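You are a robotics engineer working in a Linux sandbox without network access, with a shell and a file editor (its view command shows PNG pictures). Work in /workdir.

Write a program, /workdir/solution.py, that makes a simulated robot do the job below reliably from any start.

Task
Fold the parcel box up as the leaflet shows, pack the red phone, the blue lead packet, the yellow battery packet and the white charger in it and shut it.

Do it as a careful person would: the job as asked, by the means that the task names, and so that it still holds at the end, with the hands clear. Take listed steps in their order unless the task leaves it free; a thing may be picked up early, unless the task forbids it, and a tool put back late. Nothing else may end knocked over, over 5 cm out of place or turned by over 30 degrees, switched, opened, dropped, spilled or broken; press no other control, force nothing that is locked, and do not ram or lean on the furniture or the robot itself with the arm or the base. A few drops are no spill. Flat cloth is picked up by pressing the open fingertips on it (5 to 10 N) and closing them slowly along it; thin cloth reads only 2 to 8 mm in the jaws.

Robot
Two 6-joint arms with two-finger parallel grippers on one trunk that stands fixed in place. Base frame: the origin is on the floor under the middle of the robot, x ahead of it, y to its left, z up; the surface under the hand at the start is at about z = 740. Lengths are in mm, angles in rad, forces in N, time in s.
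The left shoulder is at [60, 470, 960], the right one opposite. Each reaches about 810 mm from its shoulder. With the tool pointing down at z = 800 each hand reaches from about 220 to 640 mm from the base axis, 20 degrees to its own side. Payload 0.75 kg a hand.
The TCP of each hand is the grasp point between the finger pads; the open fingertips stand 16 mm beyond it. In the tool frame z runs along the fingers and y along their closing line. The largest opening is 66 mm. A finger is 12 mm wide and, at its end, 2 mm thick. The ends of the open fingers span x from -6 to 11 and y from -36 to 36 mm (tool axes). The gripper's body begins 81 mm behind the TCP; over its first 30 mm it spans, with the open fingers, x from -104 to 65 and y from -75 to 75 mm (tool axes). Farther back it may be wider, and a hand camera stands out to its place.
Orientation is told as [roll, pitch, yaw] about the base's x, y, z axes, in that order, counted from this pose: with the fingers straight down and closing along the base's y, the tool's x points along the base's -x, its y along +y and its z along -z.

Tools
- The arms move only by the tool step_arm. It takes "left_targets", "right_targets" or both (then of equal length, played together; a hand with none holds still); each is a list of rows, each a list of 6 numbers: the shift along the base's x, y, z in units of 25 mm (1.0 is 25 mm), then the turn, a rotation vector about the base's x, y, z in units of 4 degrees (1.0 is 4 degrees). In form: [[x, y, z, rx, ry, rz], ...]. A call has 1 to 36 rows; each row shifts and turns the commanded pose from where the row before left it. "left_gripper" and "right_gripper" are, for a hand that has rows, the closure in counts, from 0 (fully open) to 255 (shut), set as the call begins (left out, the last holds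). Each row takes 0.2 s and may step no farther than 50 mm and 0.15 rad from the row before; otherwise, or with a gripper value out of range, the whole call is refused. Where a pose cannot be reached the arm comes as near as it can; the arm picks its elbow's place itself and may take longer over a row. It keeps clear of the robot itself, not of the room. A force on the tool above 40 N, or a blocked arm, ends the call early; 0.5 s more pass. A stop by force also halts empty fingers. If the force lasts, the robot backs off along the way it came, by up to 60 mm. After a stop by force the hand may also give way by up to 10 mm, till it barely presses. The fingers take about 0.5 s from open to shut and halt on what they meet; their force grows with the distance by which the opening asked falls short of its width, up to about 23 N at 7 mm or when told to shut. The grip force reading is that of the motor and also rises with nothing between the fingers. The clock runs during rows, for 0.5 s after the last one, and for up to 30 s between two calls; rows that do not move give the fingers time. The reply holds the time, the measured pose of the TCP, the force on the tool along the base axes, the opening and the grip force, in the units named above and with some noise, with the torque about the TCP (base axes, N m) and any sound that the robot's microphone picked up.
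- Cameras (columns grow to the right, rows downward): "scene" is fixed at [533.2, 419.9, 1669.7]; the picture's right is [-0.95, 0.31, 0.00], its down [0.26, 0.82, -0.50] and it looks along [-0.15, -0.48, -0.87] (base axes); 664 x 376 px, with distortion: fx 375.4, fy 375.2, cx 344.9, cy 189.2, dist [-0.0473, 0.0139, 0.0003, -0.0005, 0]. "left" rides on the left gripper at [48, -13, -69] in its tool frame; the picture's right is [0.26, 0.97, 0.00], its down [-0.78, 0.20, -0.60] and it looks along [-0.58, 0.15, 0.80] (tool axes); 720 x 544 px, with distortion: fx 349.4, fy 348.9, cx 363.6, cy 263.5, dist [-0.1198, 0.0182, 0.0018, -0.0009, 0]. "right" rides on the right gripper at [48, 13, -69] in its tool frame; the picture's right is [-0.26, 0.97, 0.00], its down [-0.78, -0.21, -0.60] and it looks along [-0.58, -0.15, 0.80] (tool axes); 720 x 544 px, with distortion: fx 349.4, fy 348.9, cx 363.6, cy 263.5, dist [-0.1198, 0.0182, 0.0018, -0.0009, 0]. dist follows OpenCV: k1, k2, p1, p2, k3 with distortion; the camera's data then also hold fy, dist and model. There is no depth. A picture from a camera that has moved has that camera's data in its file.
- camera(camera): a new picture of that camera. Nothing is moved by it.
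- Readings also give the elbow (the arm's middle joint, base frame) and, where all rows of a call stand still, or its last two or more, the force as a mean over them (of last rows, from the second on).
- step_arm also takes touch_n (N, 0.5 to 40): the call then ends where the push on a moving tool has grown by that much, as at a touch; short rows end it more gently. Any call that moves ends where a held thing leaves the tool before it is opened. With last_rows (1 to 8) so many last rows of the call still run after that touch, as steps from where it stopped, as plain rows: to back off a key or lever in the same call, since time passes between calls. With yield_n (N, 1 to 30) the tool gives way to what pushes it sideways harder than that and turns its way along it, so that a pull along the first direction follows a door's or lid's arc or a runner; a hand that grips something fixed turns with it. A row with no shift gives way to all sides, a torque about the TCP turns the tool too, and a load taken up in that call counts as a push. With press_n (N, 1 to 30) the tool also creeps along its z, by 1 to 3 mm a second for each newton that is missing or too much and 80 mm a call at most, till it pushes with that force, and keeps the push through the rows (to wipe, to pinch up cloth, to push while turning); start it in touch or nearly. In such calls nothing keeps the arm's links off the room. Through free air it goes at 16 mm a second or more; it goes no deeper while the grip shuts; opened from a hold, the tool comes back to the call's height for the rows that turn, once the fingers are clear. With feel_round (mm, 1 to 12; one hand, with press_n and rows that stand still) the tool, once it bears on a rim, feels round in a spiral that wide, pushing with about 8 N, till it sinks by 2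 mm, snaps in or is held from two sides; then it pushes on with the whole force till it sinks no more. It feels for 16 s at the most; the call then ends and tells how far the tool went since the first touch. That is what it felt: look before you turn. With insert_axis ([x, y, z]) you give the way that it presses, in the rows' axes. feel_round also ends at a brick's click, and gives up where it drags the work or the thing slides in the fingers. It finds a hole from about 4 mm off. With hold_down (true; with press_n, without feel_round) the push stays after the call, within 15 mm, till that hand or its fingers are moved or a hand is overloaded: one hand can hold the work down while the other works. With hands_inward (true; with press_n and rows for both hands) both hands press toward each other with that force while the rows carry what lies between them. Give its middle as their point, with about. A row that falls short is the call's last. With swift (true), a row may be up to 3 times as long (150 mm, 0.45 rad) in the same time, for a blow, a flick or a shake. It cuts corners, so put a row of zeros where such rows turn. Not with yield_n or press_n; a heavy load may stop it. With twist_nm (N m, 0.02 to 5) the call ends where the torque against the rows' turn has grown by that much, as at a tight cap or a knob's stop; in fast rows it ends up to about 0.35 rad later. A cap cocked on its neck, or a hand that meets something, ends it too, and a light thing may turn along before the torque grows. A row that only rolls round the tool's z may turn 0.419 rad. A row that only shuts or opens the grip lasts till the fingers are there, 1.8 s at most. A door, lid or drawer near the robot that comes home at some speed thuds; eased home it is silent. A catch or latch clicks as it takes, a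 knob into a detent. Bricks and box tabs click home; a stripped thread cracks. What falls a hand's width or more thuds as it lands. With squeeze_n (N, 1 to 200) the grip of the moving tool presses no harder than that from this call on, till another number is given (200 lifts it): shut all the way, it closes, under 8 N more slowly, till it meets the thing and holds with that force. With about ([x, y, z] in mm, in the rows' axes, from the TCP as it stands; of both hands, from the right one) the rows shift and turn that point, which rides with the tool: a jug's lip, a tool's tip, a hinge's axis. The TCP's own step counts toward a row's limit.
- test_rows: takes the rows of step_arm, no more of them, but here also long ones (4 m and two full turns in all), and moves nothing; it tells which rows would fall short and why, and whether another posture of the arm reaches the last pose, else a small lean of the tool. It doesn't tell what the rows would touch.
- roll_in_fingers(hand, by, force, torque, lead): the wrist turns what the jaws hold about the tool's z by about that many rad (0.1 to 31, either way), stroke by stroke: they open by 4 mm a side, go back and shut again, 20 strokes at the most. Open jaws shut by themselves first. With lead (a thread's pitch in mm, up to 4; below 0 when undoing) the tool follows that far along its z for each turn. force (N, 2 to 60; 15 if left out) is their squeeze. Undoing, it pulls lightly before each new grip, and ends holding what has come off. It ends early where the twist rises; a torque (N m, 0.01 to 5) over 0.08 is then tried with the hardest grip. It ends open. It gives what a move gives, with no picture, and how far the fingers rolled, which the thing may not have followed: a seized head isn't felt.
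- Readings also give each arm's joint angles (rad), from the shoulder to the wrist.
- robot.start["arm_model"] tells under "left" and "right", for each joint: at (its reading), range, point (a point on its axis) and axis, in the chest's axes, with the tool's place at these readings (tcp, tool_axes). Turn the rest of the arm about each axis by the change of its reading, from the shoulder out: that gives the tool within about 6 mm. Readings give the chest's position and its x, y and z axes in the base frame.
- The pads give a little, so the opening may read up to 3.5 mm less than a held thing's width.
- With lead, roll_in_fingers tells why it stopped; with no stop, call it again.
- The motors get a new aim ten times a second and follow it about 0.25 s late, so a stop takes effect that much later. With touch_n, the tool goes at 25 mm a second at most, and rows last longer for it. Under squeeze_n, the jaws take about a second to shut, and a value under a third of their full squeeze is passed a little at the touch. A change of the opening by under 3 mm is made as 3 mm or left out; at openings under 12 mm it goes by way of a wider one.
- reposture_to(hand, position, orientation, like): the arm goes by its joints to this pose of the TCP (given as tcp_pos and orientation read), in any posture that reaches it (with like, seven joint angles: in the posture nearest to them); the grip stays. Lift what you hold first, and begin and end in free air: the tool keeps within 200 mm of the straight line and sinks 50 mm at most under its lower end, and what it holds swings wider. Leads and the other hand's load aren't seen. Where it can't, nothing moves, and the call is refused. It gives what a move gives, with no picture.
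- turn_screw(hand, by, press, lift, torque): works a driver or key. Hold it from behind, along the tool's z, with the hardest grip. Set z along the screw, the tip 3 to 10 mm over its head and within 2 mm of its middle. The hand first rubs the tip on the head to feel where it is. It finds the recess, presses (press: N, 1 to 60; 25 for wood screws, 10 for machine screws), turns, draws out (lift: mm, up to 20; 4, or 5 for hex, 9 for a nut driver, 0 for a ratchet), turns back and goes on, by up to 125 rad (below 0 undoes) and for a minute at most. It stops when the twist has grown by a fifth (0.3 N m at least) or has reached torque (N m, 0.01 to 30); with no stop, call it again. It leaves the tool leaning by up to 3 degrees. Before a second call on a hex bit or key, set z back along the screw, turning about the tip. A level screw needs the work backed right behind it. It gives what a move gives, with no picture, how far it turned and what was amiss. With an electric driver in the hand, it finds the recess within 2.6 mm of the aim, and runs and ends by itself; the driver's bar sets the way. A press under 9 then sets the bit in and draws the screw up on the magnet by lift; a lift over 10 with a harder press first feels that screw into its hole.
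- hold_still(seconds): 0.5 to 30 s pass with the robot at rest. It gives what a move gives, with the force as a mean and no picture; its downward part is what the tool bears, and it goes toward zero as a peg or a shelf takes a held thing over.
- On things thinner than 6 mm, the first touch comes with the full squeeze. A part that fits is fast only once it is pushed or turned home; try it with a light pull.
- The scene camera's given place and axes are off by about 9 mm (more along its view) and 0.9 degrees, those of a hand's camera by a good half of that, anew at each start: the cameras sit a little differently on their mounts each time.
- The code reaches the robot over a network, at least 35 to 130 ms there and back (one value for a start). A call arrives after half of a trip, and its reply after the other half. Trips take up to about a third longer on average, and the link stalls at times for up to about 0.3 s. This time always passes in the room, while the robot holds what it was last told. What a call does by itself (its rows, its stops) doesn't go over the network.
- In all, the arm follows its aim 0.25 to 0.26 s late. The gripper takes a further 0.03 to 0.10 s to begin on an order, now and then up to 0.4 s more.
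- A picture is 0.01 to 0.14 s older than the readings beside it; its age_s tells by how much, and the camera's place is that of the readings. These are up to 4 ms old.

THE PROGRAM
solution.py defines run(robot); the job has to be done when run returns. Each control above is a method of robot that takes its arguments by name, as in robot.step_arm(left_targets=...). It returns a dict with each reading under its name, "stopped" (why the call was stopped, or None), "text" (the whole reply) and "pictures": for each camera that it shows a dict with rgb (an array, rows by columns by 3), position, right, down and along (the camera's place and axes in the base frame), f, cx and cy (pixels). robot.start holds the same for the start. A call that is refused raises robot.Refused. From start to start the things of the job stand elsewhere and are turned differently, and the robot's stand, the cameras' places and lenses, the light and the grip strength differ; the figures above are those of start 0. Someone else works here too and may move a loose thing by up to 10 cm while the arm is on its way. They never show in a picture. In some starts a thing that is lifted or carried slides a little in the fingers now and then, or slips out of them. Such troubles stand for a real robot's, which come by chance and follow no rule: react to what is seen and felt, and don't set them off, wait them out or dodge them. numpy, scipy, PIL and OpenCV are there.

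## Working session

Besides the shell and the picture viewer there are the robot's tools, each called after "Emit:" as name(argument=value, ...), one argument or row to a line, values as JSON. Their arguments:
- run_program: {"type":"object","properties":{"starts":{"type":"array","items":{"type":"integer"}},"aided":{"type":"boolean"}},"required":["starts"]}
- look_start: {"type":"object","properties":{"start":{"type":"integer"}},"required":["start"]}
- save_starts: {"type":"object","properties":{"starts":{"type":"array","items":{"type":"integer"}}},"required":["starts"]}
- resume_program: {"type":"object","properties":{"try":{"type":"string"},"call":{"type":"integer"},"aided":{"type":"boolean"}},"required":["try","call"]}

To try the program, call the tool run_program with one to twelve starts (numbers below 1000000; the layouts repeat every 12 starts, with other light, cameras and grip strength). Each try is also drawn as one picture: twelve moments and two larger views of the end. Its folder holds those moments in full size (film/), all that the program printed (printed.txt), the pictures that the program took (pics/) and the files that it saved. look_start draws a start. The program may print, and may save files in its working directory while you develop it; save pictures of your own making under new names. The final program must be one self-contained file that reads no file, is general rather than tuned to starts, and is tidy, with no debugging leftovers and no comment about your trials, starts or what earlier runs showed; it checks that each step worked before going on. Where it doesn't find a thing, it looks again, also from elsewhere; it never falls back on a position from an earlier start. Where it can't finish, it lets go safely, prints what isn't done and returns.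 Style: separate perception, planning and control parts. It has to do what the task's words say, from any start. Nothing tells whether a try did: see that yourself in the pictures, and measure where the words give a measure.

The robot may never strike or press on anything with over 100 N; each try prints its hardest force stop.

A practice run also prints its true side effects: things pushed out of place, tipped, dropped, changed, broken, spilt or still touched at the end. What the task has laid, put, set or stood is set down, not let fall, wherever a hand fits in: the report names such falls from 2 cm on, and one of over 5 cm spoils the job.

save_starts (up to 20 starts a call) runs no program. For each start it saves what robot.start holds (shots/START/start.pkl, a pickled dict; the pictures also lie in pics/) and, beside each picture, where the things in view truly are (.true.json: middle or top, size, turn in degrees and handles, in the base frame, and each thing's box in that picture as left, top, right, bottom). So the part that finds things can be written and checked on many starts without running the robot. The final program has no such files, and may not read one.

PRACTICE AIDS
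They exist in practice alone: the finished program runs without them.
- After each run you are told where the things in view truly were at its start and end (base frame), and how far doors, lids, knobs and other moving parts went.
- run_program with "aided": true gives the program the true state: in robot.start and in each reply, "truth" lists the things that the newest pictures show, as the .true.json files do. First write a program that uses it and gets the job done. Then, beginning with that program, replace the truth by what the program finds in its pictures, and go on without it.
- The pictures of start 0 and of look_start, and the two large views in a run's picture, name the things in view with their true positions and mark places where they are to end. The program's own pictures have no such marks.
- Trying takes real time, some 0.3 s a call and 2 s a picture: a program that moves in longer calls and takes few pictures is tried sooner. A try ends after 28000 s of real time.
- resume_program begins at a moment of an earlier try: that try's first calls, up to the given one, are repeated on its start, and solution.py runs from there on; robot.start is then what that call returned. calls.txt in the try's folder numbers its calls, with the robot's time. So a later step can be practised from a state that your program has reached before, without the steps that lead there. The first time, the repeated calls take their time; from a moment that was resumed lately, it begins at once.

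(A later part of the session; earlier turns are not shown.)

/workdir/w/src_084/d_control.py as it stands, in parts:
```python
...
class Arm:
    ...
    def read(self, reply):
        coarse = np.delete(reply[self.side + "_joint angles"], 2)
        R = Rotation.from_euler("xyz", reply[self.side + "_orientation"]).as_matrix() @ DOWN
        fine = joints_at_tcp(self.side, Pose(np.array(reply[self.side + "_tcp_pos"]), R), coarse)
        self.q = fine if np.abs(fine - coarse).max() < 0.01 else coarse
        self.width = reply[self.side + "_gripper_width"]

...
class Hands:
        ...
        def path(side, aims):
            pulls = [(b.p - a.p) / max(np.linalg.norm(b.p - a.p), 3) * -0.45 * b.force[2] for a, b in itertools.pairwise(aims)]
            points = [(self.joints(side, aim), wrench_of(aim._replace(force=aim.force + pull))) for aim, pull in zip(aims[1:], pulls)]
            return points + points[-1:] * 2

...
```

```bash
cd /workdir && sed -n 330,372p src/c_moves.py; python - <<'E'
import glob,os
d='runs/085_start750005'
fs=sorted(glob.glob(d+'/pics/*.png'),key=lambda f:int(f.split('/')[-1].split('_')[0]))
print([os.path.basename(f)[:-4].replace('_left','L').replace('_right','R') for f in fs])
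L=[l.split() for l in open(d+'/calls.txt')]
print(' '.join(f"{l[0]}:{float(l[1]):.0f}" for l in L if l[3]=='camera' and 450<float(l[1])<1000))
E
cat runs/085_start750005/pics/$(ls runs/085_start750005/pics | grep json | sed -n 50p)
```

```text
        yield from pinch_up(angles, "flap", Plane(side, (0, FLAP_Y), 90, flip), FLAP_EDGE - FLAP_Y, 10)
    start = angles["back wall"] + 0.75 * angles["lid"]
    below, clear = max(start - 5, 0), np.clip(along(20, angles["flap"])[1], 2, 6)
    yield Approach(side, plane.aim(along(270, start) + (0, 40), -30, OPEN / 2), OPEN)
    yield Move(side, [plane.aim(along(269, below) + (0, rise), -42, OPEN / 2) for rise in (14, clear + 1)], free=True)
    swing = [plane.aim(along(np.interp(angle, (0, 50), (242, 232)), angle) + (0, clear),
                       np.interp(angle, (20, 70), (-42, -20)), OPEN / 2) for angle in np.linspace(below, 90, 13)]
    yield Move(side, swing, pace=10)

    def at(lid):
        return plane.aim(lid_point(90, lid, 177, 0), -20 - 0.3 * lid, 17)

    yield Move(side, [at(0)], 34, wait=0.4)
    yield Move(side, [*map(at, range(8, 41, 8))], wait=3)
    back = [plane.aim(along(radius, angle), -20, 17) for radius, angle in ((232, 80), (232, 70), (300, 65))]
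    yield Move(side, [at(20), at(0), *back], pace=14, free=True)
    yield Expect({"back wall": (0, 42, 70), "lid": (0, 16, 36), "flap": (0, 19, 40)})
    yield Look(side, ["back wall", "lid"])


def fold_wing(angles, sx, hold, flip):
    name, plane = wing_name(sx), Plane(OTHER[hold.side], (sx * WING_X, 257), 90 - 90 * sx, flip)
    yield hold
    yield from pinch_up(angles, name, plane, WING_LENGTH, 11)
    yield from overfold(angles, name, plane, WING_LENGTH, 12, 96)
    yield Look(plane.side, [name])


def fold_flap(angles, hold, flip):
    side, length = OTHER[hold.side], FLAP_EDGE - FLAP_Y
    plane = Plane(side, (0, FLAP_Y), 90, flip)

    def at(point, force=0):
        return plane.aim(point, -25, 12, (-force, 0))

    def at_edge(angle, depth, force=0, gap=0):
        return at(along(length, angle) + (0.47 * depth + gap, -depth), force)

    yield hold
    yield from pinch_up(angles, "flap", plane, length, 10)
    start = angles["flap"]
    depth = min(9, along(length, start)[1] - 2)
    yield Approach(side, raised(at_edge(start, depth, gap=12), 50), 24)
['000_scene', '000L', '000R', '003R', '005R', '008R', '010L', '013L', '015L', '018L', '023L', '025L', '028L', '030L', '037R', '039R', '041R', '044R', '053L', '055L', '071L', '076R', '084L', '086L', '093R', '101R', '103R', '116R', '121L', '125R', '133R', '136R', '151R', '155L', '160R', '163R', '165R', '167R', '176R', '178R', '180R', '183R', '185R', '194R', '196R', '199R', '203L', '212L', '215L', '216L', '218L', '230L', '243R', '249R', '251R', '255L', '263L', '265L', '267L', '269L', '272R', '277L', '284L', '286L', '293L', '297R', '302L', '308L', '311R', '316L', '330R', '343L', '345L', '349R', '355L', '356L', '358L', '360L', '364R', '370L', '371L', '374L', '376L', '380R', '387R', '389R', '395L', '396L', '399L', '401L',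 '405R', '412R', '414R', '421L', '422L', '424L', '426L', '430R', '437R', '439R', '447R', '449R', '456R', '458R', '466R', '469L', '475L', '480L', '482L', '489L', '494L', '497R', '502R', '504L', '512L', '517L', '519L', '525L', '530L', '533R', '540R', '543L', '548R', '555R', '557R', '566R', '568R', '570R', '572L', '574L', '579R', '586R', '588R', '607R', '609R', '613R', '617R', '619R', '625R', '628L', '630L', '634R', '639R', '641R', '646L', '649L', '663L', '665L', '671L']
195:456 207:484 212:494 214:498 218:506 225:529 227:534 229:537 231:540 234:546 238:555 245:571 247:573 253:589 257:600 261:611 267:626 270:632 274:644 288:670 300:697 302:702 306:709 311:718 312:719 314:726 316:734 320:738 326:749 327:750 329:758 331:765 335:770 342:786 344:787 350:797 351:798 353:805 355:813 359:818 366:833 368:834 374:845 375:846 377:854 379:861 383:866 390:881 392:882 399:898 401:900 408:915 410:917 417:944 420:956 426:969 431:977 433:984 439:998
{"position": [229.8, 153.1, 915.3], "right": [-0.122, 0.9925, 0.0072], "down": [0.7989, 0.094, 0.5941], "along": [0.589, 0.0782, -0.8044], "f": 349.4, "cx": 363.6, "cy": 263.5, "fy": 348.9, "dist": [-0.1198, 0.0182, 0.0018, -0.0009, 0], "model": "radial", "age_s": 0.038}
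```

```bash
cd /workdir && python - <<'E'
import cv2,numpy as np
d='runs/085_start750005/pics/'
n='316_left 330_right 343_left 345_left 349_right 355_left 356_left 358_left 364_right 370_left 374_left 380_right 389_right 395_left 405_right 414_right 421_left 430_right 437_right 439_right'.split()
ims=[]
for k in n:
    im=cv2.resize(cv2.imread(d+k+'.png')[::-1,::-1],(360,272),interpolation=cv2.INTER_AREA)
    cv2.putText(im,k,(3,14),0,.5,(0,255,255),1,cv2.LINE_AA); ims.append(im)
cv2.imwrite('w/b.png',np.vstack([np.hstack(ims[i:i+5]) for i in range(0,20,5)]))
E
sed -n 288,420p runs/085_start750005/calls.txt | awk '{printf "%s:%s%s ",$1,$2,substr($4,1,1)}'
```

```text
288:669.5c 289:672.1s 290:673.9s 291:675.5s 292:677.0s 293:678.6s 294:679.8s 295:681.1s 296:685.1s 297:687.9s 298:694.8s 299:696.7s 300:696.8c 301:701.6s 302:701.6c 303:703.3s 304:705.1s 305:708.8s 306:708.8c 307:710.3s 308:712.6s 309:715.1s 310:717.7s 311:717.8c 312:718.7c 313:725.7s 314:725.7c 315:733.5s 316:733.5c 317:735.3s 318:737.3s 319:738.5s 320:738.5c 321:740.0s 322:742.0s 323:743.7s 324:746.3s 325:748.8s 326:748.9c 327:750.4c 328:757.5s 329:757.6c 330:765.3s 331:765.4c 332:767.1s 333:768.8s 334:770.0s 335:770.1c 336:771.6s 337:773.5s 338:775.3s 339:781.5s 340:783.3s 341:785.6s 342:785.7c 343:786.9s 344:787.0c 345:788.5s 346:790.5s 347:792.1s 348:794.7s 349:797.3s 350:797.4c 351:798.3c 352:805.3s 353:805.4c 354:812.9s 355:812.9c 356:814.6s 357:816.6s 358:817.6s 359:817.6c 360:819.2s 361:821.1s 362:822.7s 363:828.9s 364:830.6s 365:833.0s 366:833.1c 367:834.2s 368:834.3c 369:835.8s 370:837.8s 371:839.9s 372:842.5s 373:845.1s 374:845.1c 375:846.2c 376:853.5s 377:853.5c 378:861.1s 379:861.2c 380:862.9s 381:864.7s 382:865.7s 383:865.7c 384:867.2s 385:869.2s 386:870.8s 387:877.0s 388:878.7s 389:881.1s 390:881.1c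 391:882.3s 392:882.3c 393:883.8s 394:885.9s 395:887.7s 396:893.9s 397:895.8s 398:898.1s 399:898.2c 400:899.4s 401:899.5c 402:900.9s 403:902.9s 404:904.5s 405:910.6s 406:912.4s 407:914.8s 408:914.9c 409:917.2s 410:917.2c 411:918.9s 412:926.7s 413:930.3s 414:931.9s 415:939.4s 416:944.4s 417:944.5c 418:949.7s 419:955.6s 420:955.7c 
```

View /workdir/w/b.png

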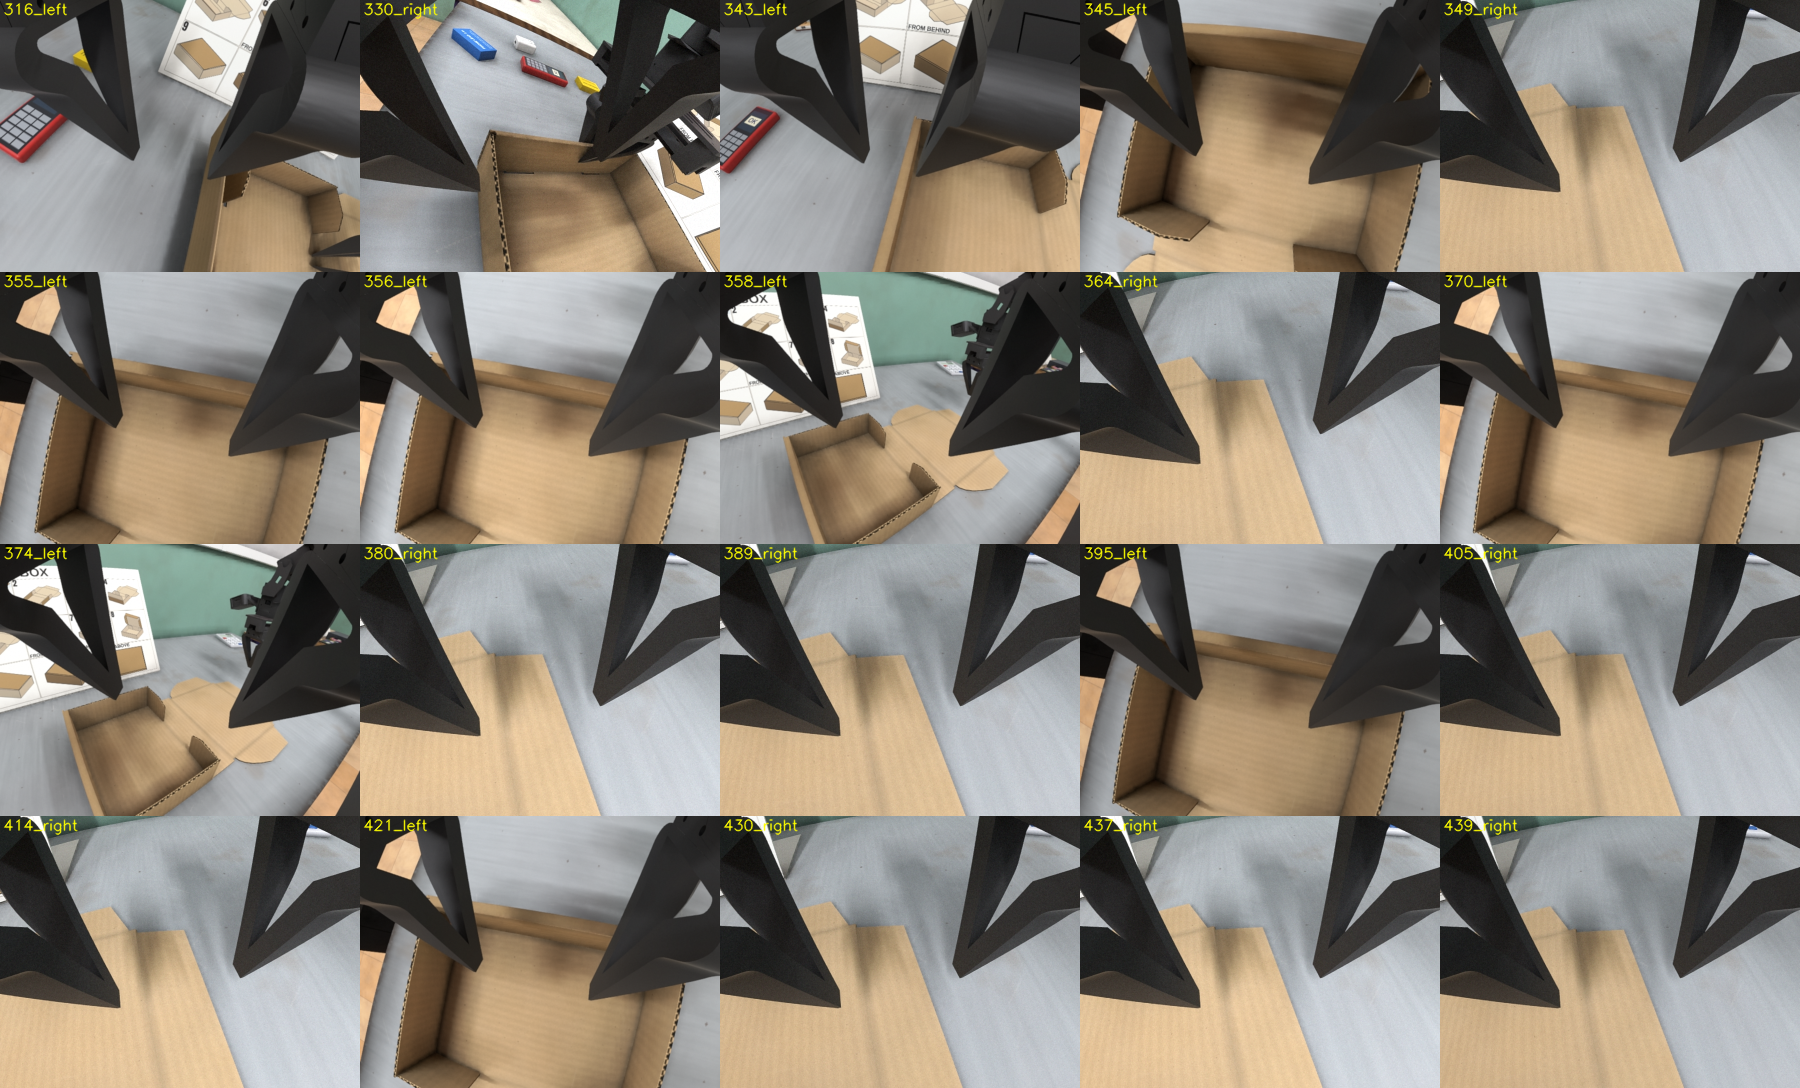

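```bash
cd /workdir && cat src/d_control.py
```

```text
# ======================================================================================
# Control
# ======================================================================================

class Stopped(Trouble):
    """The robot ended a move early."""


def weight_torques(side, q):
    """What the arm's own weight asks of each joint, in N m."""
    tip, places, axes = arm_chain(side, q)
    centres = [*(places[1:5] + places[2:6]) / 2, tip.p + tip.R @ [-10, 0, -121]]
    torques = np.zeros(6)
    for last, (centre, mass) in enumerate(zip(centres, (0.8, 0.35, 0.4, 0.15, 0.65)), 2):
        torques[:last] += (axes * np.cross(centre - places, -9.81e-3 * mass * UP)).sum(1)[:last]
    return torques


def tcp_pose(side, q):
    tip = tip_pose(side, q)
    return Pose(tip.p - TIP_AHEAD * tip.R[:, 2], tip.R)


def joints_at_tcp(side, tcp, near):
    """The joint angles at a pose of the TCP; those given as near where the pose doesn't settle them."""
    q = joints_for(side, Pose(tcp.p + TIP_AHEAD * tcp.R[:, 2], tcp.R))
    return q if np.abs(q - near).max() < 0.3 else near


def wrench_of(aim):
    return np.r_[aim.force, np.cross(aim.R @ aim.point, aim.force)]


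class Arm:
    """Turns wanted joint angles and tool forces into rows, making up for sag, friction and the joints' give.

    A Kalman filter learns how far the robot's commanded pose is from the one kept here (shift and turn), each
    joint's friction, and a small shift that holds only near the present posture."""

    SAG = np.array([0, 3.3, 1.45, 12, 13, 0]) * 1e-3
    GIVE = 1 / np.array([130, 250, 400, 80, 80, 10.0])
    FRICTION = np.array([2.7, 18, 6.5, 2.3, 3.5, 3.4]) * 1e-3
    SCATTER = np.array([1, 2, 2, 1.5, 2, 2]) * 1e-3
    SHIFT, TURN, RUB, LOCAL = slice(0, 3), slice(3, 6), slice(6, 12), slice(12, 15)

    def __init__(self, side, reply):
        self.side = side
        self.read(reply)
        self.slip, self.learnt_at = np.zeros(6), self.q
        self.x = np.r_[np.zeros(6), self.FRICTION, np.zeros(3)]
        self.P = np.diag(np.r_[np.zeros(6), 0.25 * self.FRICTION, np.ones(3)] ** 2)
        self.restart()

    def read(self, reply):
        coarse = np.delete(reply[self.side + "_joint angles"], 2)
        R = Rotation.from_euler("xyz", reply[self.side + "_orientation"]).as_matrix() @ DOWN
        fine = joints_at_tcp(self.side, Pose(np.array(reply[self.side + "_tcp_pos"]), R), coarse)
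        self.q = fine if np.abs(fine - coarse).max() < 0.01 else coarse
        self.width = reply[self.side + "_gripper_width"]

    def restart(self):
        """Takes the robot's command to lie where the arm stands."""
        self.command = tcp_pose(self.side, self.q - self.SAG * weight_torques(self.side, self.q))
        self.goal, self.loaded, self.wrench = self.q.copy(), self.q.copy(), np.zeros(6)
        self.x[:6], self.P[:6], self.P[:, :6] = 0, 0, 0
        self.P[:6, :6] = np.diag([5.0] * 3 + [0.015] * 3) ** 2

    def fall_short(self, before, wanted, lack):
        """Takes note of a row that the robot ended that far before the wanted pose, and the call with it."""
        share = 1 - min(lack / max(np.linalg.norm(wanted.p - before.p), 1), 1)
        self.command = Pose(before.p + share * (wanted.p - before.p), turn(share * turn_vector(wanted.R @ before.R.T)) @ before.R)
        self.P[:6, :6] += np.diag([3.0] * 3 + [0.01] * 3) ** 2

    def lag(self):
        return np.linalg.norm(tip_pose(self.side, self.q).p - tip_pose(self.side, self.goal).p)

    def fade(self, q):
        return np.exp(-2 * np.linalg.norm((q - self.learnt_at)[:3]))

    def rubbing(self, weights):
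        """The share of each joint's friction that is at work; the shoulder's grows with its load."""
        return self.slip * [1, 0.45 + abs(weights[1]) / 11.8, 1, 1, 1, 1]

    def row(self, goal, wrench, effort):
        q = goal + self.GIVE * (jacobian(self.side, goal).T @ wrench) * effort * 1e-3
        self.slip = np.clip(self.slip + (q - self.loaded) / 0.003, -1, 1)
        self.goal, self.loaded, self.wrench = goal, q, wrench
        weights = weight_torques(self.side, q)
        wanted = tcp_pose(self.side, q - self.SAG * weights + self.x[self.RUB] * self.rubbing(weights))
        shift = wanted.p - self.x[self.SHIFT] - self.fade(q) * self.x[self.LOCAL] - self.command.p
        spin = turn_vector(wanted.R @ turn(-self.x[self.TURN]) @ self.command.R.T)
        share = 1 / max(np.linalg.norm(shift) / 49, np.linalg.norm(spin) / 0.147, 1)
        self.command = Pose(self.command.p + share * shift, turn(share * spin) @ self.command.R)
        return (share * np.r_[shift / 25, np.degrees(spin) / 4]).tolist()

    def learn(self):
        """Learns from where the arm came to rest in free air."""
        fade, self.learnt_at = self.fade(self.q), self.q
        keep = np.r_[np.ones(12), [fade] * 3]
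        self.x, self.P = keep * self.x, np.outer(keep, keep) * self.P + np.diag(1 - keep ** 2)
        command = Pose(self.command.p + self.x[self.SHIFT] + self.x[self.LOCAL], self.command.R @ turn(self.x[self.TURN]))
        told, weights = joints_at_tcp(self.side, command, self.q), weight_torques(self.side, self.q)
        miss = self.q - (told + self.SAG * weights - self.x[self.RUB] * self.rubbing(weights))
        if told is self.q or np.abs(miss).max() > 0.06:
            return
        inverse = np.linalg.pinv(jacobian(self.side, told))
        H = np.c_[inverse[:, :3], inverse[:, 3:] @ command.R, -np.diag(self.rubbing(weights)), inverse[:, :3]]
        noise = np.diag(self.SCATTER ** 2 + (self.x[self.RUB] * (1 - np.abs(self.slip))) ** 2)
        noise += inverse @ np.diag([0.3] * 3 + [0.005] * 3) ** 2 @ inverse.T
        gain = self.P @ H.T @ np.linalg.inv(H @ self.P @ H.T + noise)
        self.x = self.x + gain @ miss
        self.P = self.P - gain @ H @ self.P


class Rig:
    """Plays paths on the robot's arms and takes its pictures."""

    def __init__(self, robot):
        self.robot, self.gains, self.clicks, self.effort = robot, {}, 0, 1.0
        self.arms = {side: Arm(side, robot.start) for side in SIDES}

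    def view(self, side, reply=None):
        picture = (reply or self.robot.camera(camera=side))["pictures"][side]
        view = View(side, picture, {side: arm.q for side, arm in self.arms.items()},
                    {side: arm.width for side, arm in self.arms.items()}, self.gains.get(side))
        self.gains[side] = view.gains
        return view

    def balance(self, views):
        """Settles each camera's colour cast by all its views together, since one alone may show little of the table."""
        for side in SIDES:
            self.gains[side] = grey_balance(np.concatenate([view.table_samples() for view in views if view.side == side]))
        for view in views:
            view.balance(self.gains[view.side])

    def play(self, paths, grip=None, squeeze=None, free=False, carrying=False):
        """Follows lists of (joint angles, wrench), one for each arm that moves; the rest is told of the first.

        Neither card that slides out of the fingers nor a row that falls short ends it at once. A stop by force
        lessens the effort, the share of each wrench that is really asked for."""
        (side, path), *_ = paths.items()
        orders = {} if grip is None else {side + "_gripper": int(np.clip(255 * (1 - grip / OPEN), 0, 255))}
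        if orders or squeeze:
            orders["squeeze_n"] = squeeze or 200
        arm, other = self.arms[side], self.arms[OTHER[side]]
        kept, done, breaks = [(other.goal, other.wrench)] * len(path), 0, 0
        while done < len(path) and breaks < 8:
            stopped = self.step({name: points[done:done + 36] for name, points in paths.items()}, orders)
            row = re.search(r"row (\d+)", stopped or "")
            if not stopped:
                done += 36
            elif row and "out of reach" in stopped:
                done, breaks = done + int(row.group(1)), breaks + 1
            elif row and "left the tool" in stopped and not carrying:
                done, breaks, paths = done + int(row.group(1)) - 1, breaks + 2, {**paths, other.side: kept}
            else:
                self.effort = max(self.effort - 0.1 * ("passed its limit" in stopped), 0.6)
                raise Stopped(re.split(r";| \(the", stopped)[0])
        if done < len(path) or arm.lag() > 30:
            self.step({side: [(arm.q, np.zeros(6))] * 12}, {})
            if arm.lag() > 15:
                arm.restart()
            raise Stopped(f"the {side} arm is held up")
        if free and not breaks:
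            arm.learn()

    def step(self, paths, orders):
        """Makes one call; returns why it ended early, if it did."""
        rows, commands = {side: [] for side in paths}, {side: [self.arms[side].command] for side in paths}
        for side, path in paths.items():
            for goal, wrench in path:
                rows[side].append(self.arms[side].row(goal, wrench, self.effort))
                commands[side].append(self.arms[side].command)
        reply = self.robot.step_arm(**{side + "_targets": rows[side] for side in rows}, **orders)
        self.clicks += reply["text"].count(CLICK)
        short = re.search(r"(\w+) hand out of reach.*?row (\d+).*?short by ([\d.]+) mm", reply["text"])
        for side, arm in self.arms.items():
            arm.read(reply)
            if "measured one" in (reply["stopped"] or ""):
                arm.restart()
            elif short and side in paths:
                arm.fall_short(*commands[side][int(short[2]) - 1:][:2], float(short[3]) * (side == short[1]))
        return reply["stopped"] or (short and short[0])


class Hands:
    """Carries out the actions of scripts, and keeps the belief up to date by looking."""

    def __init__(self, rig, belief, planner):
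        self.rig, self.belief, self.planner = rig, belief, planner
        self.angles = belief.angles()
        self.touching = dict.fromkeys(SIDES, False)
        self.holds = dict.fromkeys(SIDES)
        self.clasping = dict.fromkeys(SIDES, False)
        self.loads = dict.fromkeys(SIDES)
        self.taken = dict.fromkeys(SIDES)
        self.pressed_down = {side: {} for side in SIDES}

    def tip(self, side):
        return tip_pose(side, self.rig.arms[side].q, self.belief.calibration(side))

    def aimed(self, side):
        return tip_pose(side, self.rig.arms[side].goal, self.belief.calibration(side))

    def joints(self, side, pose):
        q = joints_for(side, pose, self.belief.calibration(side))
        if joint_ease(q) < -6.5:
            raise Trouble(f"the {side} hand can't reach the work")
        return q

    def bodies(self, side):
        arm = self.rig.arms[side]
        return self.planner.arm_bodies(side, arm.q, arm.width)

    def follow(self, side, aims, grip=None, squeeze=None, pace=8, wait=0, free=False):
        """Moves on straight lines through aims that are told in the base frame."""
        arm, path = self.rig.arms[side], []
        start, wrench = self.aimed(side), arm.wrench
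        for aim in aims:
            shift, spin = aim.p - start.p, turn_vector(aim.R @ start.R.T)
            more = wrench_of(aim) - wrench
            count = int(max(np.linalg.norm(shift) / pace, np.linalg.norm(spin) / 0.075, np.linalg.norm(more[:3]) / 5.01)) + 1
            for share in np.arange(1, count + 1) / count:
                q = self.joints(side, Pose(start.p + share * shift, turn(share * spin) @ start.R))
                if np.abs(q - (path[-1][0] if path else arm.goal)).max() > 1:
                    raise Trouble(f"the {side} wrist can't follow the work")
                path.append((q, wrench + share * more))
            start, wrench = aim, wrench + more
        if not free and not self.touching[side]:
            self.belief.jostle()
        if grip:
            self.loads[side] = None
        self.clasping[side] |= grip is not None and not free
        self.touching[side], self.holds[side] = True, None
        self.rig.play({side: path + path[-1:] * round(wait / 0.2)}, grip, squeeze, free, bool(self.loads[side]))
        self.touching[side] = not free
        self.clasping[side] &= not free

    def push(self, side, aim, wait):
        force, held = aim.force, 0.0
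        for _ in range(14):
            lag = place(aim, [aim.point])[0] - place(self.tip(side), [aim.point])[0]
            if abs(lag @ aim.force) > 1.5:
                force = force + 0.6 * lag
                force *= min(1, 22 / np.linalg.norm(force))
            else:
                held += 1.5
            if held >= wait:
                break
            self.follow(side, [aim._replace(force=force)], wait=0.8)
        self.follow(side, [raised(aim, 0)])

    def withdraw(self, side, grip=None):
        """Backs a hand out of touch along its fingers, or upward where the arm can't do that."""
        if not self.touching[side]:
            return
        self.belief.suppose({name: (-1, angle * (0.1 if name == "back wall" else 0.6), angle + 6)
                             for name, angle in self.pressed_down[side].items()})
        self.pressed_down[side] = {}
        tip = self.aimed(side)
        here = Aim(*tip, np.zeros(3), np.zeros(3))
        back, home = -tip.R[:, 2], SHOULDER[side] - tip.p
        for way in (90 * back, 50 * back + 50 * UP, 90 * UP + 0.08 * home, 50 * back, 50 * UP + 0.1 * home, 0.15 * home):
            if joint_ease(joints_for(side, Pose(tip.p + way, tip.R), self.belief.calibration(side))) > -4:
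                return self.follow(side, [here, here, here._replace(p=tip.p + way)], grip, pace=12, free=True)
        raise Trouble(f"the {side} hand can't back away")

    def travel(self, side, q, grip=None):
        """Goes to a posture through free air; the other hand makes way unless it is at work."""
        self.withdraw(side)
        arm, other = self.rig.arms[side], OTHER[side]
        width = max(arm.width, grip or 0)
        idle = not self.touching[other] and not self.parked(other) and q is not PARK
        if idle and gap(self.planner.arm_bodies(side, q, width), self.bodies(other)) < 45:
            self.park(other)
        try:
            postures = self.planner.route(side, arm.goal, q, width, self.bodies(other), self.loads[side])
        except Trouble:
            if not idle:
                raise
            self.park(other)
            postures = self.planner.route(side, arm.goal, q, width, self.bodies(other), self.loads[side])
        self.rig.play({side: [(q, np.zeros(6)) for q in postures]}, grip, None, True, bool(self.loads[side]))

    def parked(self, side):
        return np.abs(self.rig.arms[side].goal - PARK).max() < 0.1

    def park(self, side):
        if not self.parked(side):
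            self.travel(side, PARK)

    def observe(self, side, search=False):
        """Takes a picture and corrects the belief by it; returns the view, and whether it showed the box."""
        view = self.rig.view(side)
        self.belief.take_in(view, self.loads[side])
        borne = self.belief.update(view, search and not any(self.touching.values()))
        self.angles.update(self.belief.angles())
        return view, borne > 8

    def tour(self, side, target, count):
        """Takes a hand to one after another of the postures from which it sees the target."""
        arm = self.rig.arms[side]
        obstacle = self.bodies(OTHER[side]) if self.touching[OTHER[side]] else self.planner.arm_bodies(OTHER[side], PARK, OPEN)
        grip = None if self.loads[side] else OPEN
        postures = list(self.planner.viewpoints(side, target, grip or arm.width, obstacle))
        for _ in range(count):
            postures = [q for q in postures if np.linalg.norm(q - arm.goal) > 0.7]
            if not postures:
                return
            self.travel(side, min(postures, key=lambda q: np.linalg.norm(q - arm.goal)), grip)
            yield

    def look(self, side, hinges=()):
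        def unknown():
            return [name for name in hinges if name in self.belief.unsure]

        if hinges and not unknown():
            return
        seen = not self.parked(side) and self.observe(side)[1]
        for _ in range(2):
            if seen and not unknown():
                return
            name = (unknown() or ["base"])[0]
            target = place(panel_poses(self.angles, self.belief.frame)[name], PANELS[name].solid.corners).mean(0)
            for _ in self.tour(side, target, 3):
                seen = self.observe(side, not seen)[1] or seen
                if seen and name not in self.belief.unsure:
                    break
        if not seen or unknown():
            raise Trouble(f"the {(unknown() or ['box'])[0]} can't be made out")

    def approach(self, side, aim, grip):
        for _ in range(4):
            goal = carried(self.belief.frame, aim)
            self.travel(side, self.joints(side, goal), grip)
            if self.observe(side)[1]:
                if np.linalg.norm(carried(self.belief.frame, aim).p - goal.p) < 15:
                    return
            else:
                for _ in self.tour(side, self.belief.frame.p, 3):
                    if self.observe(side, True)[1]:
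                        break
                else:
                    raise Trouble("the box can't be made out")
                if np.linalg.norm(carried(self.belief.frame, aim).p - goal.p) < 6:
                    return self.travel(side, self.joints(side, carried(self.belief.frame, aim)), grip)
        raise Trouble("the box doesn't stay in its place")

    def hold(self, *holds):
        if all(self.holds[hold.side] == hold and self.rig.arms[hold.side].wrench.any() for hold in holds):
            return
        for side in SIDES:
            self.withdraw(side)
        for hold in holds:
            if flattened(hold):
                self.look(hold.side, flattened(hold))
            lifted = {name: self.angles[name] for name in ("back wall", "lid") if flattened(hold) and self.angles[name] > 4}
            self.perform(landing(self.angles, hold))
            self.holds[hold.side], self.pressed_down[hold.side] = hold, lifted

    def slide(self, pressing, way):
        """Carries each hand's pressing aim along with the frame of what it presses on, through close-set spots.

        Returns the spot that was reached."""
        def path(side, aims):
            pulls = [(b.p - a.p) / max(np.linalg.norm(b.p - a.p), 3) * -0.45 * b.force[2] for a, b in itertools.pairwise(aims)]
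            points = [(self.joints(side, aim), wrench_of(aim._replace(force=aim.force + pull))) for aim, pull in zip(aims[1:], pulls)]
            return points + points[-1:] * 2

        courses = {side: [carried(on_table(spot, self.belief.x[HEIGHT]), aim) for spot in way] for side, aim in pressing.items()}
        legs = courses
        self.holds.update(dict.fromkeys(pressing))
        with contextlib.suppress(Stopped):
            for _ in range(2):
                self.rig.play({side: path(side, aims) for side, aims in legs.items()})
                lags = {side: (aims[-1].p - self.tip(side).p) * [1, 1, 0] for side, aims in courses.items()}
                if max(map(np.linalg.norm, lags.values())) < 3:
                    break
                legs = {side: [aims[-1], aims[-1]._replace(p=aims[-1].p + lags[side])] for side, aims in courses.items()}
        misses = sum(np.linalg.norm([aim.p - self.tip(side).p for aim in aims], axis=1) for side, aims in courses.items())
        return way[misses.argmin()]

    def drag(self, holds, way):
        """Slides the box along a list of spots, unless it turns out not to lie at the first."""
        for side in SIDES:
            if side != holds[0].side:
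                self.park(side)
        self.hold(*holds)
        offset = self.belief.spot - way[0]
        if np.abs(offset).max() < 15:
            self.belief.loosen(SPOT, (6, 6, 3))
            self.belief.x[SPOT] = self.slide({hold.side: hold_aim(hold, {}, 0, hold.force) for hold in holds},
                                             way + offset * np.linspace(1, 0, len(way))[:, None])
        for hold in holds:
            self.withdraw(hold.side)
        self.look(holds[0].side)

    def hover(self, name, side, aim):
        """Goes near an aim in a thing's frame and takes a close look; returns the frame as it is seen from there."""
        expected = self.belief.things[name]
        self.travel(side, self.joints(side, carried(on_table(expected, self.belief.x[HEIGHT]), hover_aim(name, aim))), OPEN)
        view = self.rig.view(side)
        self.belief.take_in(view)
        if not self.belief.find(name, [view]):
            self.belief.forget(name)
            raise Trouble(f"the {name} is no longer where it was")
        if np.abs(self.belief.things[name] - expected).max() > 18:
            raise Trouble(f"the {name} has been moved")
        return on_table(self.belief.things[name], self.belief.x[HEIGHT])

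    def pull(self, name, grasp, way):
        side = grasp.side
        frame = self.hover(name, side, pull_aim(name, grasp))
        self.follow(side, [carried(frame, pull_aim(name, grasp, 10))], PULL_OPENING, pace=12, free=True)
        self.follow(side, [carried(frame, pull_aim(name, grasp, 0, force)) for force in (0, 10)], pace=4)
        way = way + (self.belief.things[name] - way[0]) * np.linspace(1, 0, len(way))[:, None]
        self.belief.things[name] = self.slide({side: pull_aim(name, grasp, 0, 10)}, way)
        self.withdraw(side)

    def take(self, name, grasp):
        side, aim = grasp.side, grasp_aim(name, grasp)
        frame = self.hover(name, side, aim)
        self.follow(side, [carried(frame, backed(aim, 34))], grasp_opening(name, grasp), pace=14, free=True)
        self.follow(side, [carried(frame, aim)], pace=6)
        self.follow(side, [carried(frame, aim)], SHUT, wait=0.8)
        if not self.has(side, name):
            raise Trouble(f"the fingers missed the {name}")
        self.loads[side] = THING_SOLIDS[name], Pose(-aim.p @ aim.R, aim.R.T)
        self.taken[side] = name, grasp, self.belief.forget(name)
        self.follow(side, [carried(frame, raised(aim, CARRY))], pace=10, free=True)

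    def has(self, side, name):
        return abs(self.rig.arms[side].width + 1.5 - THINGS[name].size[0]) < 5

    def lay(self, name, grasp, spot):
        """Sets the thing that is in the hand down on the table."""
        frame = on_table(spot, self.belief.x[HEIGHT])
        self.travel(grasp.side, self.joints(grasp.side, carried(frame, grasp_aim(name, grasp, CARRY))))
        self.perform(set_down(name, grasp, frame), WORLD)
        self.belief.things[name] = spot

    def release(self, side):
        """Backs a hand away empty: a thing goes back to where it lay, and fingers that were closed on card open first."""
        if self.loads[side] and self.has(side, self.taken[side][0]):
            self.lay(*self.taken[side])
        elif self.loads[side]:
            self.belief.last_seen[self.taken[side][0]] = self.tip(side).p
        self.loads[side] = None
        self.withdraw(side, OPEN if self.clasping[side] else None)

    def perform(self, script, frame=None):
        """Runs a script that is told in the box frame, or else in the given frame."""
        clicks = self.rig.clicks
        for action in script:
            here = frame or self.belief.frame
            if isinstance(action, Move):
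                self.follow(action.side, [carried(here, aim) for aim in action.aims], *action[2:])
            elif isinstance(action, Push):
                self.push(action.side, carried(here, action.aim), action.wait)
            elif isinstance(action, Approach):
                self.approach(*action)
            elif isinstance(action, Hold):
                self.hold(action)
            elif isinstance(action, Take):
                self.take(*action)
            elif isinstance(action, Leave):
                self.park(action.side)
            elif isinstance(action, Look):
                self.look(*action)
            elif self.rig.clicks > clicks if action.given == CLICK else not action.given or self.rig.arms[action.given].lag() < 7.5:
                self.belief.suppose(action.ranges)
                self.angles.update(self.belief.angles())
```

```bash
cd /workdir && cat dev/hook.py; cat dev/build.py; cat dev/lg.py; ls runs | sed 's/_start.*//' | uniq -c | tail -22 | tr '\n' ' '
```

```text
import pickle, time, zlib, traceback, os
np.set_printoptions(precision=0, suppress=True, linewidth=250)
def short(k): return ''.join(w[0] for w in k.split()) if ' ' in k else k
class Proxy:
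    def __init__(s, robot, n=0): s.r=robot; s.start=robot.start; s.Refused=robot.Refused; s.n=n; s.truth={}; s.last=robot.start; s.note(robot.start)
    def note(s, r):
        if r.get('truth'): s.truth={t['name'].replace('parcel box ','').replace('lid wing','wing').replace('lid flap','flap'):t for t in r['truth']}
    def __getattr__(s, name):
        def call(**k):
            r=getattr(s.r,name)(**k); s.n+=1; s.last=r; s.note(r)
            with open('texts.txt','a') as f: print(f'#{s.n}',name,{a:(np.round(np.sum(v,0)*([25]*3+[4]*3)).tolist(),len(v)) if 'targets' in a else v for a,v in k.items()},'|',r['text'].split('truth')[0].replace('\n',' | '),file=f)
            extra=[l for l in r['text'].split('\n') if l.startswith('heard') or 'short by' in l]
            if r['stopped'] or extra: LOG(f"#{s.n} ! {(r['stopped'] or '')[:90]} {str(extra).replace('hand out of reach, approached as far as the arm can:','')}")
            return r
        return call
def LOG(*a):
    with open('log.txt','a') as f: print(*a,file=f)
def dev_run(robot, resume=None, stop=None, fix=False, most=4, calls=600, peek=None, drop=None):
    P=Proxy(robot); job=Job(P); first=0; looks=[]; T0=time.time()
    if resume:
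        first=resume[1]; P.n,state=pickle.loads(zlib.decompress(open(f'/workdir/runs/{resume[0]}/task{first}.z','rb').read()))
        for obj,d in zip((job.rig,job.belief,job.belief.table,job.hands),state): vars(obj).update(d)
    b,h,rig=job.belief,job.hands,job.rig; n0=P.n
    for k,g in b.unsure.items():
        if len(g)==2: b.unsure[k]=Guess(*g,b.angle(k),0.)
    def state(): return [{k:v for k,v in vars(o).items() if k not in('robot','rig','belief','planner','table') and not callable(v)} for o in (rig,b,b.table,h)]
    def errs():
        T=P.truth; o=''
        if 'parcel box' in T: t=T['parcel box']; o=f"d{np.r_[b.spot[:2]-t['centre'][:2],wrap(b.spot[2]-t['yaw'])]} "
        return o+' '.join(f"{short(k)}={T[k]['now']:.0f}"+(f"({b.angle(k):.0f}{'?'*(k in b.unsure)})" if abs(b.angle(k)-T[k]['now'])>2.5 or k in b.unsure else '') for k in HINGES if k in T and (abs(T[k]['now'])>2 or abs(b.angle(k))>2))
    view0=rig.view
    def view(side,reply=None):
        v=view0(side,reply)
        looks.append(dict(n=P.n,side=side,joints=v.joints,widths=v.widths,gains=rig.gains[side],truth=P.truth,load=h.loads[side],belief=pickle.dumps({k:v for k,v in vars(b).items() if k!='table' and not callable(v)})))
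        return v
    rig.view=view; obs0=h.observe
    def observe(side,search=False):
        t=time.process_time(); v,ok=obs0(side,search); LOG(f"#{P.n} look {side[0]} {'ok' if ok else 'BAD'} {errs()}"+(f' t{time.process_time()-t:.0f}' if time.process_time()-t>4 else ''))
        if fix:
            for k in HINGES:
                if k in P.truth and k not in b.unsure and abs(P.truth[k]['now']-b.angle(k))>6 and b.P[HINGE[k],HINGE[k]]>0: b.expect(k,P.truth[k]['now'],3); LOG('   FIXED',k)
            h.angles.update(b.angles())
        return v,ok
    h.observe=observe; fol0=h.follow
    def follow(side,aims,*a,**k):
        try: fol0(side,aims,*a,**k)
        finally: f=b.frame; arm=rig.arms[side]; tip=h.tip(side); LOG(f"#{P.n}   {side[0]} {(tip.p-f.p)@f.R} e{(tip.p-aims[-1].p)@f.R} F{np.array(P.last[side+'_ft_force'])@f.R} ff{aims[-1].force@f.R} w{arm.width:.0f} g{P.last[side+'_grasp_force']:.0f}")
    def follow2(side,aims,*a,**k):
        follow(side,aims,*a,**k)
        if peek and peek[0]<=P.n<=peek[1]: P.camera(camera='scene'); LOG('      peek',errs())
    h.follow=follow2
    def traced(obj,name,say):
        f0=getattr(obj,name)
        def f(*a):
            r=f0(*a); LOG(f'#{P.n} {name}',say(r,*a)); return r
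        setattr(obj,name,f)
    def thing(r,name,views):
        t=P.truth.get(name); s=b.things.get(name)
        return name,r,s,b.packed.get(name),t and (t['centre'],t['yaw'],t['tilt'])
    traced(b,'find',thing)
    traced(h,'drag',lambda r,holds,way:f"{[tuple(x[:7]) for x in holds]} {way[0]} {way[-1]} got {b.spot}"); traced(h,'hold',lambda r,*holds:f'{[tuple(x[:7]) for x in holds]} {b.spot}')
    if drop is not None:
        rng=np.random.default_rng(int(abs(robot.start['left_tcp_pos'][0]*10+robot.start['right_tcp_pos'][1]*1000))); victims=[list(THINGS)[k] for k in rng.permutation(4)[:drop]]; app0=h.approach
        def approach(side,aim,grip):
            app0(side,aim,grip)
            if h.loads[side] and h.taken[side][0] in victims:
                victims.remove(h.taken[side][0]); load=h.loads[side]; off=np.r_[rng.normal(0,1,2)*rng.choice([0,12,25]),15]; a=h.aimed(side); a=Aim(a.p+off,a.R,np.zeros(3),np.zeros(3))
                h.follow(side,[a],free=True); h.follow(side,[a],OPEN,wait=.6,free=True); h.follow(side,[a],SHUT,wait=.6,free=True); h.loads[side]=load
                LOG('FORCED DROP',h.taken[side][0],off@b.frame.R); raise Stopped('forced drop')
        h.approach=approach
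    rec0=job.recover
    troubles=[]
    def recover(t,*a):
        LOG(f'#{P.n} TROUBLE',t); troubles.append(t)
        if len(troubles)>most or P.n-n0>calls: raise RuntimeError('too much trouble')
        return rec0(t,*a)
    job.recover=recover; marks=[]
    try:
        for k,(name,f) in list(enumerate(job.tasks()))[first:stop]:
            open(f'task{k}.z','wb').write(zlib.compress(pickle.dumps((P.n,state())))); LOG(f'== {k} {name} #{P.n} t{time.time()-T0:.0f}'); marks.append(k)
            f()
        print('DONE')
    except Exception as e:
        print('FAILED in',marks[-1],repr(e)); LOG('FAILED',traceback.format_exc())
    try:
        open(f'task{marks[-1]+1}.z','wb').write(zlib.compress(pickle.dumps((P.n,state())))); LOG(f'== end #{P.n} t{time.time()-T0:.0f}')
        job.let_go()
        for side in SIDES: h.park(side)
    except Exception as e: print('let go',repr(e))
    pickle.dump(looks,open('looks.pkl','wb'))
"""build.py final | build.py dev 'resume=(run,task),stop=N,fix=False'"""
import glob,sys
src=''.join(open(f).read() for f in sorted(glob.glob('/workdir/src/*.py')))
if sys.argv[1]=='final': open('/workdir/solution.py','w').write(src)
else:
    src+='\n'+open('/workdir/dev/hook.py').read()
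    open('/workdir/solution.py','w').write(f"import sys,types\nSRC={src!r}\ndef run(robot):\n    m=sys.modules['prog']=types.ModuleType('prog'); import linecache; linecache.cache['prog']=(0,None,SRC.splitlines(True),'prog'); exec(compile(SRC,'prog','exec'),m.__dict__); m.dev_run(robot,{' '.join(sys.argv[2:])})\n")
"""compact log: lg.py RUN_startS [from [to]] [-t] (t: without tip lines)"""
import sys,re
a=[x for x in sys.argv[2:] if x!='-t']; lo=int(a[0]) if a else 0; hi=int(a[1]) if len(a)>1 else 9999; n=0
for l in open(f'/workdir/runs/{sys.argv[1]}/log.txt'):
    m=re.search(r'#(\d+)',l); n=int(m.group(1)) if m else n
    if not lo<=n<=hi or l.startswith('  ') or '-t' in sys.argv and re.match(r'#\d+   ',l): continue
    l=re.sub(r' (rs|ls|rbe|lbe|rfe|lfe|fw)=(8[6-9]|9[0-4])(\((8[5-9]|9[0-5])\))?(?= |$)| wt=8[56](\(8\d\))?| iw=9[34](\(9\d\))?(?= |$)','',l.rstrip())
    l=re.sub(r'array|(?<=\d)\.(?=[ \],])| ff\[0\. 0\. 0\.\]|; the comm.*|\(the read.*','',l).replace('-0 ','0 ').replace('-0]','0]'); l=re.sub(r'\[ +','[',re.sub(' +',' ',l)); print(l[:170])
      1 064       1 065       1 066       1 067       1 068       1 069       1 070       1 071      12 072      12 073       3 074      12 075       1 076      12 077      12 078       1 079       1 080      12 081      12 082      12 083      12 084      12 085 
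```

```bash
cd /workdir && ls -d runs/0{72,73,75,78,81,82}_start*/log.txt 2>/dev/null | wc -l; grep -h "^== " runs/082_start84/log.txt 2>/dev/null | head -20; python - <<'E'
import glob,re
for f in sorted(glob.glob('runs/07[2358]_start*/log.txt')+glob.glob('runs/08[12]_start*/log.txt')):
    L=open(f).read().split('\n'); task=None; ev=[]
    for l in L:
        if l.startswith('== '): task=l[3:].split('#')[0]
        if 'passed its limit' in l and '!' in l: ev.append((task,re.search(r'#\d+',l)[0],re.search(r'row \d+ \(\w',l)[0]))
    if ev: print(f.split('/')[1],ev)
E
grep -h "passed its limit" runs/0{77,83,84,85}_start*/printed.txt | sort | uniq -c
```

```text
48
== 0 find the box and the things #0 t0
== 1 fold up the right side #14 t83
== 2 fold up the left side #123 t435
== 3 turn in the right back ear #161 t529
== 4 turn in the left back ear #186 t612
== 5 turn in the right front ear #199 t665
== 6 turn in the left front ear #215 t710
== 7 crease the inner wall #240 t788
== 8 raise the front wall #262 t854
== 9 lock the front wall #278 t905
== 10 raise the back wall #338 t1047
== 11 pack the things #369 t1133
== 12 fold in the right wing #425 t1253
== 13 fold in the left wing #470 t1378
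== 14 crease the tuck flap #515 t1482
== 15 shut the lid #522 t1510
== end #579 t1695
072_start14 [('1 fold up the right side ', '#83', 'row 3 (r')]
072_start16 [('10 raise the back wall ', '#243', 'row 2 (r')]
072_start17 [('1 fold up the right side ', '#35', 'row 3 (l'), ('10 raise the back wall ', '#279', 'row 5 (r')]
072_start20 [('7 crease the inner wall ', '#274', 'row 11 (l')]
072_start21 [('10 raise the back wall ', '#237', 'row 2 (l')]
072_start22 [('6 turn in the left front ear ', '#168', 'row 3 (r')]
075_start40 [('10 raise the back wall ', '#241', 'row 2 (l')]
075_start44 [('1 fold up the right side ', '#35', 'row 4 (r')]
081_start73 [('10 raise the back wall ', '#243', 'row 12 (l')]
081_start76 [('2 fold up the left side ', '#65', 'row 9 (l'), ('10 raise the back wall ', '#261', 'row 11 (l')]
081_start80 [('10 raise the back wall ', '#299', 'row 11 (l')]
081_start81 [('10 raise the back wall ', '#231', 'row 2 (l')]
081_start83 [('10 raise the back wall ', '#271', 'row 2 (l')]
082_start85 [('10 raise the back wall ', '#228', 'row 12 (l')]
082_start88 [('7 crease the inner wall ', '#180', 'row 8 (l')]
082_start90 [('10 raise the back wall ', '#268', 'row 10 (l')]
082_start91 [('10 raise the back wall ', '#236', 'row 12 (l'), ('10 raise the back wall ', '#255', 'row 1 (l')]
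082_start93 [('2 fold up the left side ', '#64', 'row 11 (l')]
082_start95 [('10 raise the back wall ', '#243', 'row 10 (l')]
      3 Trying again: stopped in row 10 (left hand): the force on the tool passed its limit at 40 N.
      4 Trying again: stopped in row 11 (left hand): the force on the tool passed its limit at 40 N.
      1 Trying again: stopped in row 16 (left hand): the force on the tool passed its limit at 40 N.
      1 Trying again: stopped in row 2 (left hand): the force on the tool passed its limit at 40 N.
      1 Trying again: stopped in row 2 (right hand): the force on the tool passed its limit at 42 N.
      1 Trying again: stopped in row 4 (left hand): the force on the tool passed its limit at 40 N.
      2 Trying again: stopped in row 5 (left hand): the force on the tool passed its limit at 40 N.
      1 Trying again: stopped in row 5 (right hand): the force on the tool passed its limit at 40 N.
      2 Trying again: stopped in row 5 (right hand): the force on the tool passed its limit at 41 N.
      1 Trying again: stopped in row 5 (right hand): the force on the tool passed its limit at 42 N.
      1 Trying again: stopped in row 7 (right hand): the force on the tool passed its limit at 45 N.
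      2 Trying again: stopped in row 9 (left hand): the force on the tool passed its limit at 40 N.
      1 Trying again: stopped in row 9 (right hand): the force on the tool passed its limit at 40 N.
```

```bash
cd /workdir && python dev/build.py dev 'most=12,calls=1000,stop=11' && python - <<'E'
import re
src=''.join(open(f).read() for f in sorted(__import__('glob').glob('/workdir/src/*.py')))
import types,sys
m=sys.modules['prog']=types.ModuleType('prog'); exec(src,m.__dict__)
print([s.name for s in m.FOLDING],[s.name for s in m.CLOSING])
E
grep -n "raise_back_wall" -B3 -A3 src/c_plans.py src/c_moves.py | tail -30
```

```text
['fold up the right side', 'fold up the left side', 'turn in the right back ear', 'turn in the left back ear', 'turn in the right front ear', 'turn in the left front ear', 'crease the inner wall', 'raise the front wall', 'lock the front wall', 'raise the back wall'] ['fold in the right wing', 'fold in the left wing', 'crease the tuck flap', 'shut the lid']
src/c_moves.py-321-    return along(LID_Y - BACK_Y, wall) + along(radius, wall + lid, behind)
src/c_moves.py-322-
src/c_moves.py-323-
src/c_moves.py:324:def raise_back_wall(angles, hold, flip):
src/c_moves.py-325-    """Scoops the lid up by its flap till the back wall stands and the lid's crease is broken."""
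src/c_moves.py-326-    side = OTHER[hold.side]
src/c_moves.py-327-    plane = Plane(side, (0, BACK_Y), 90, flip)
--
src/c_moves.py-600-
src/c_moves.py-601-def back_step():
src/c_moves.py-602-    holds = [Hold("left", "base", 0, 8, 90, lean, 180) for lean in (33, 25)]
src/c_moves.py:603:    return Step("raise the back wall", {"back wall": 22, "lid": 7}, variants(raise_back_wall, holds, FLIPS))
src/c_moves.py-604-
src/c_moves.py-605-
src/c_moves.py-606-def lid_steps():
```

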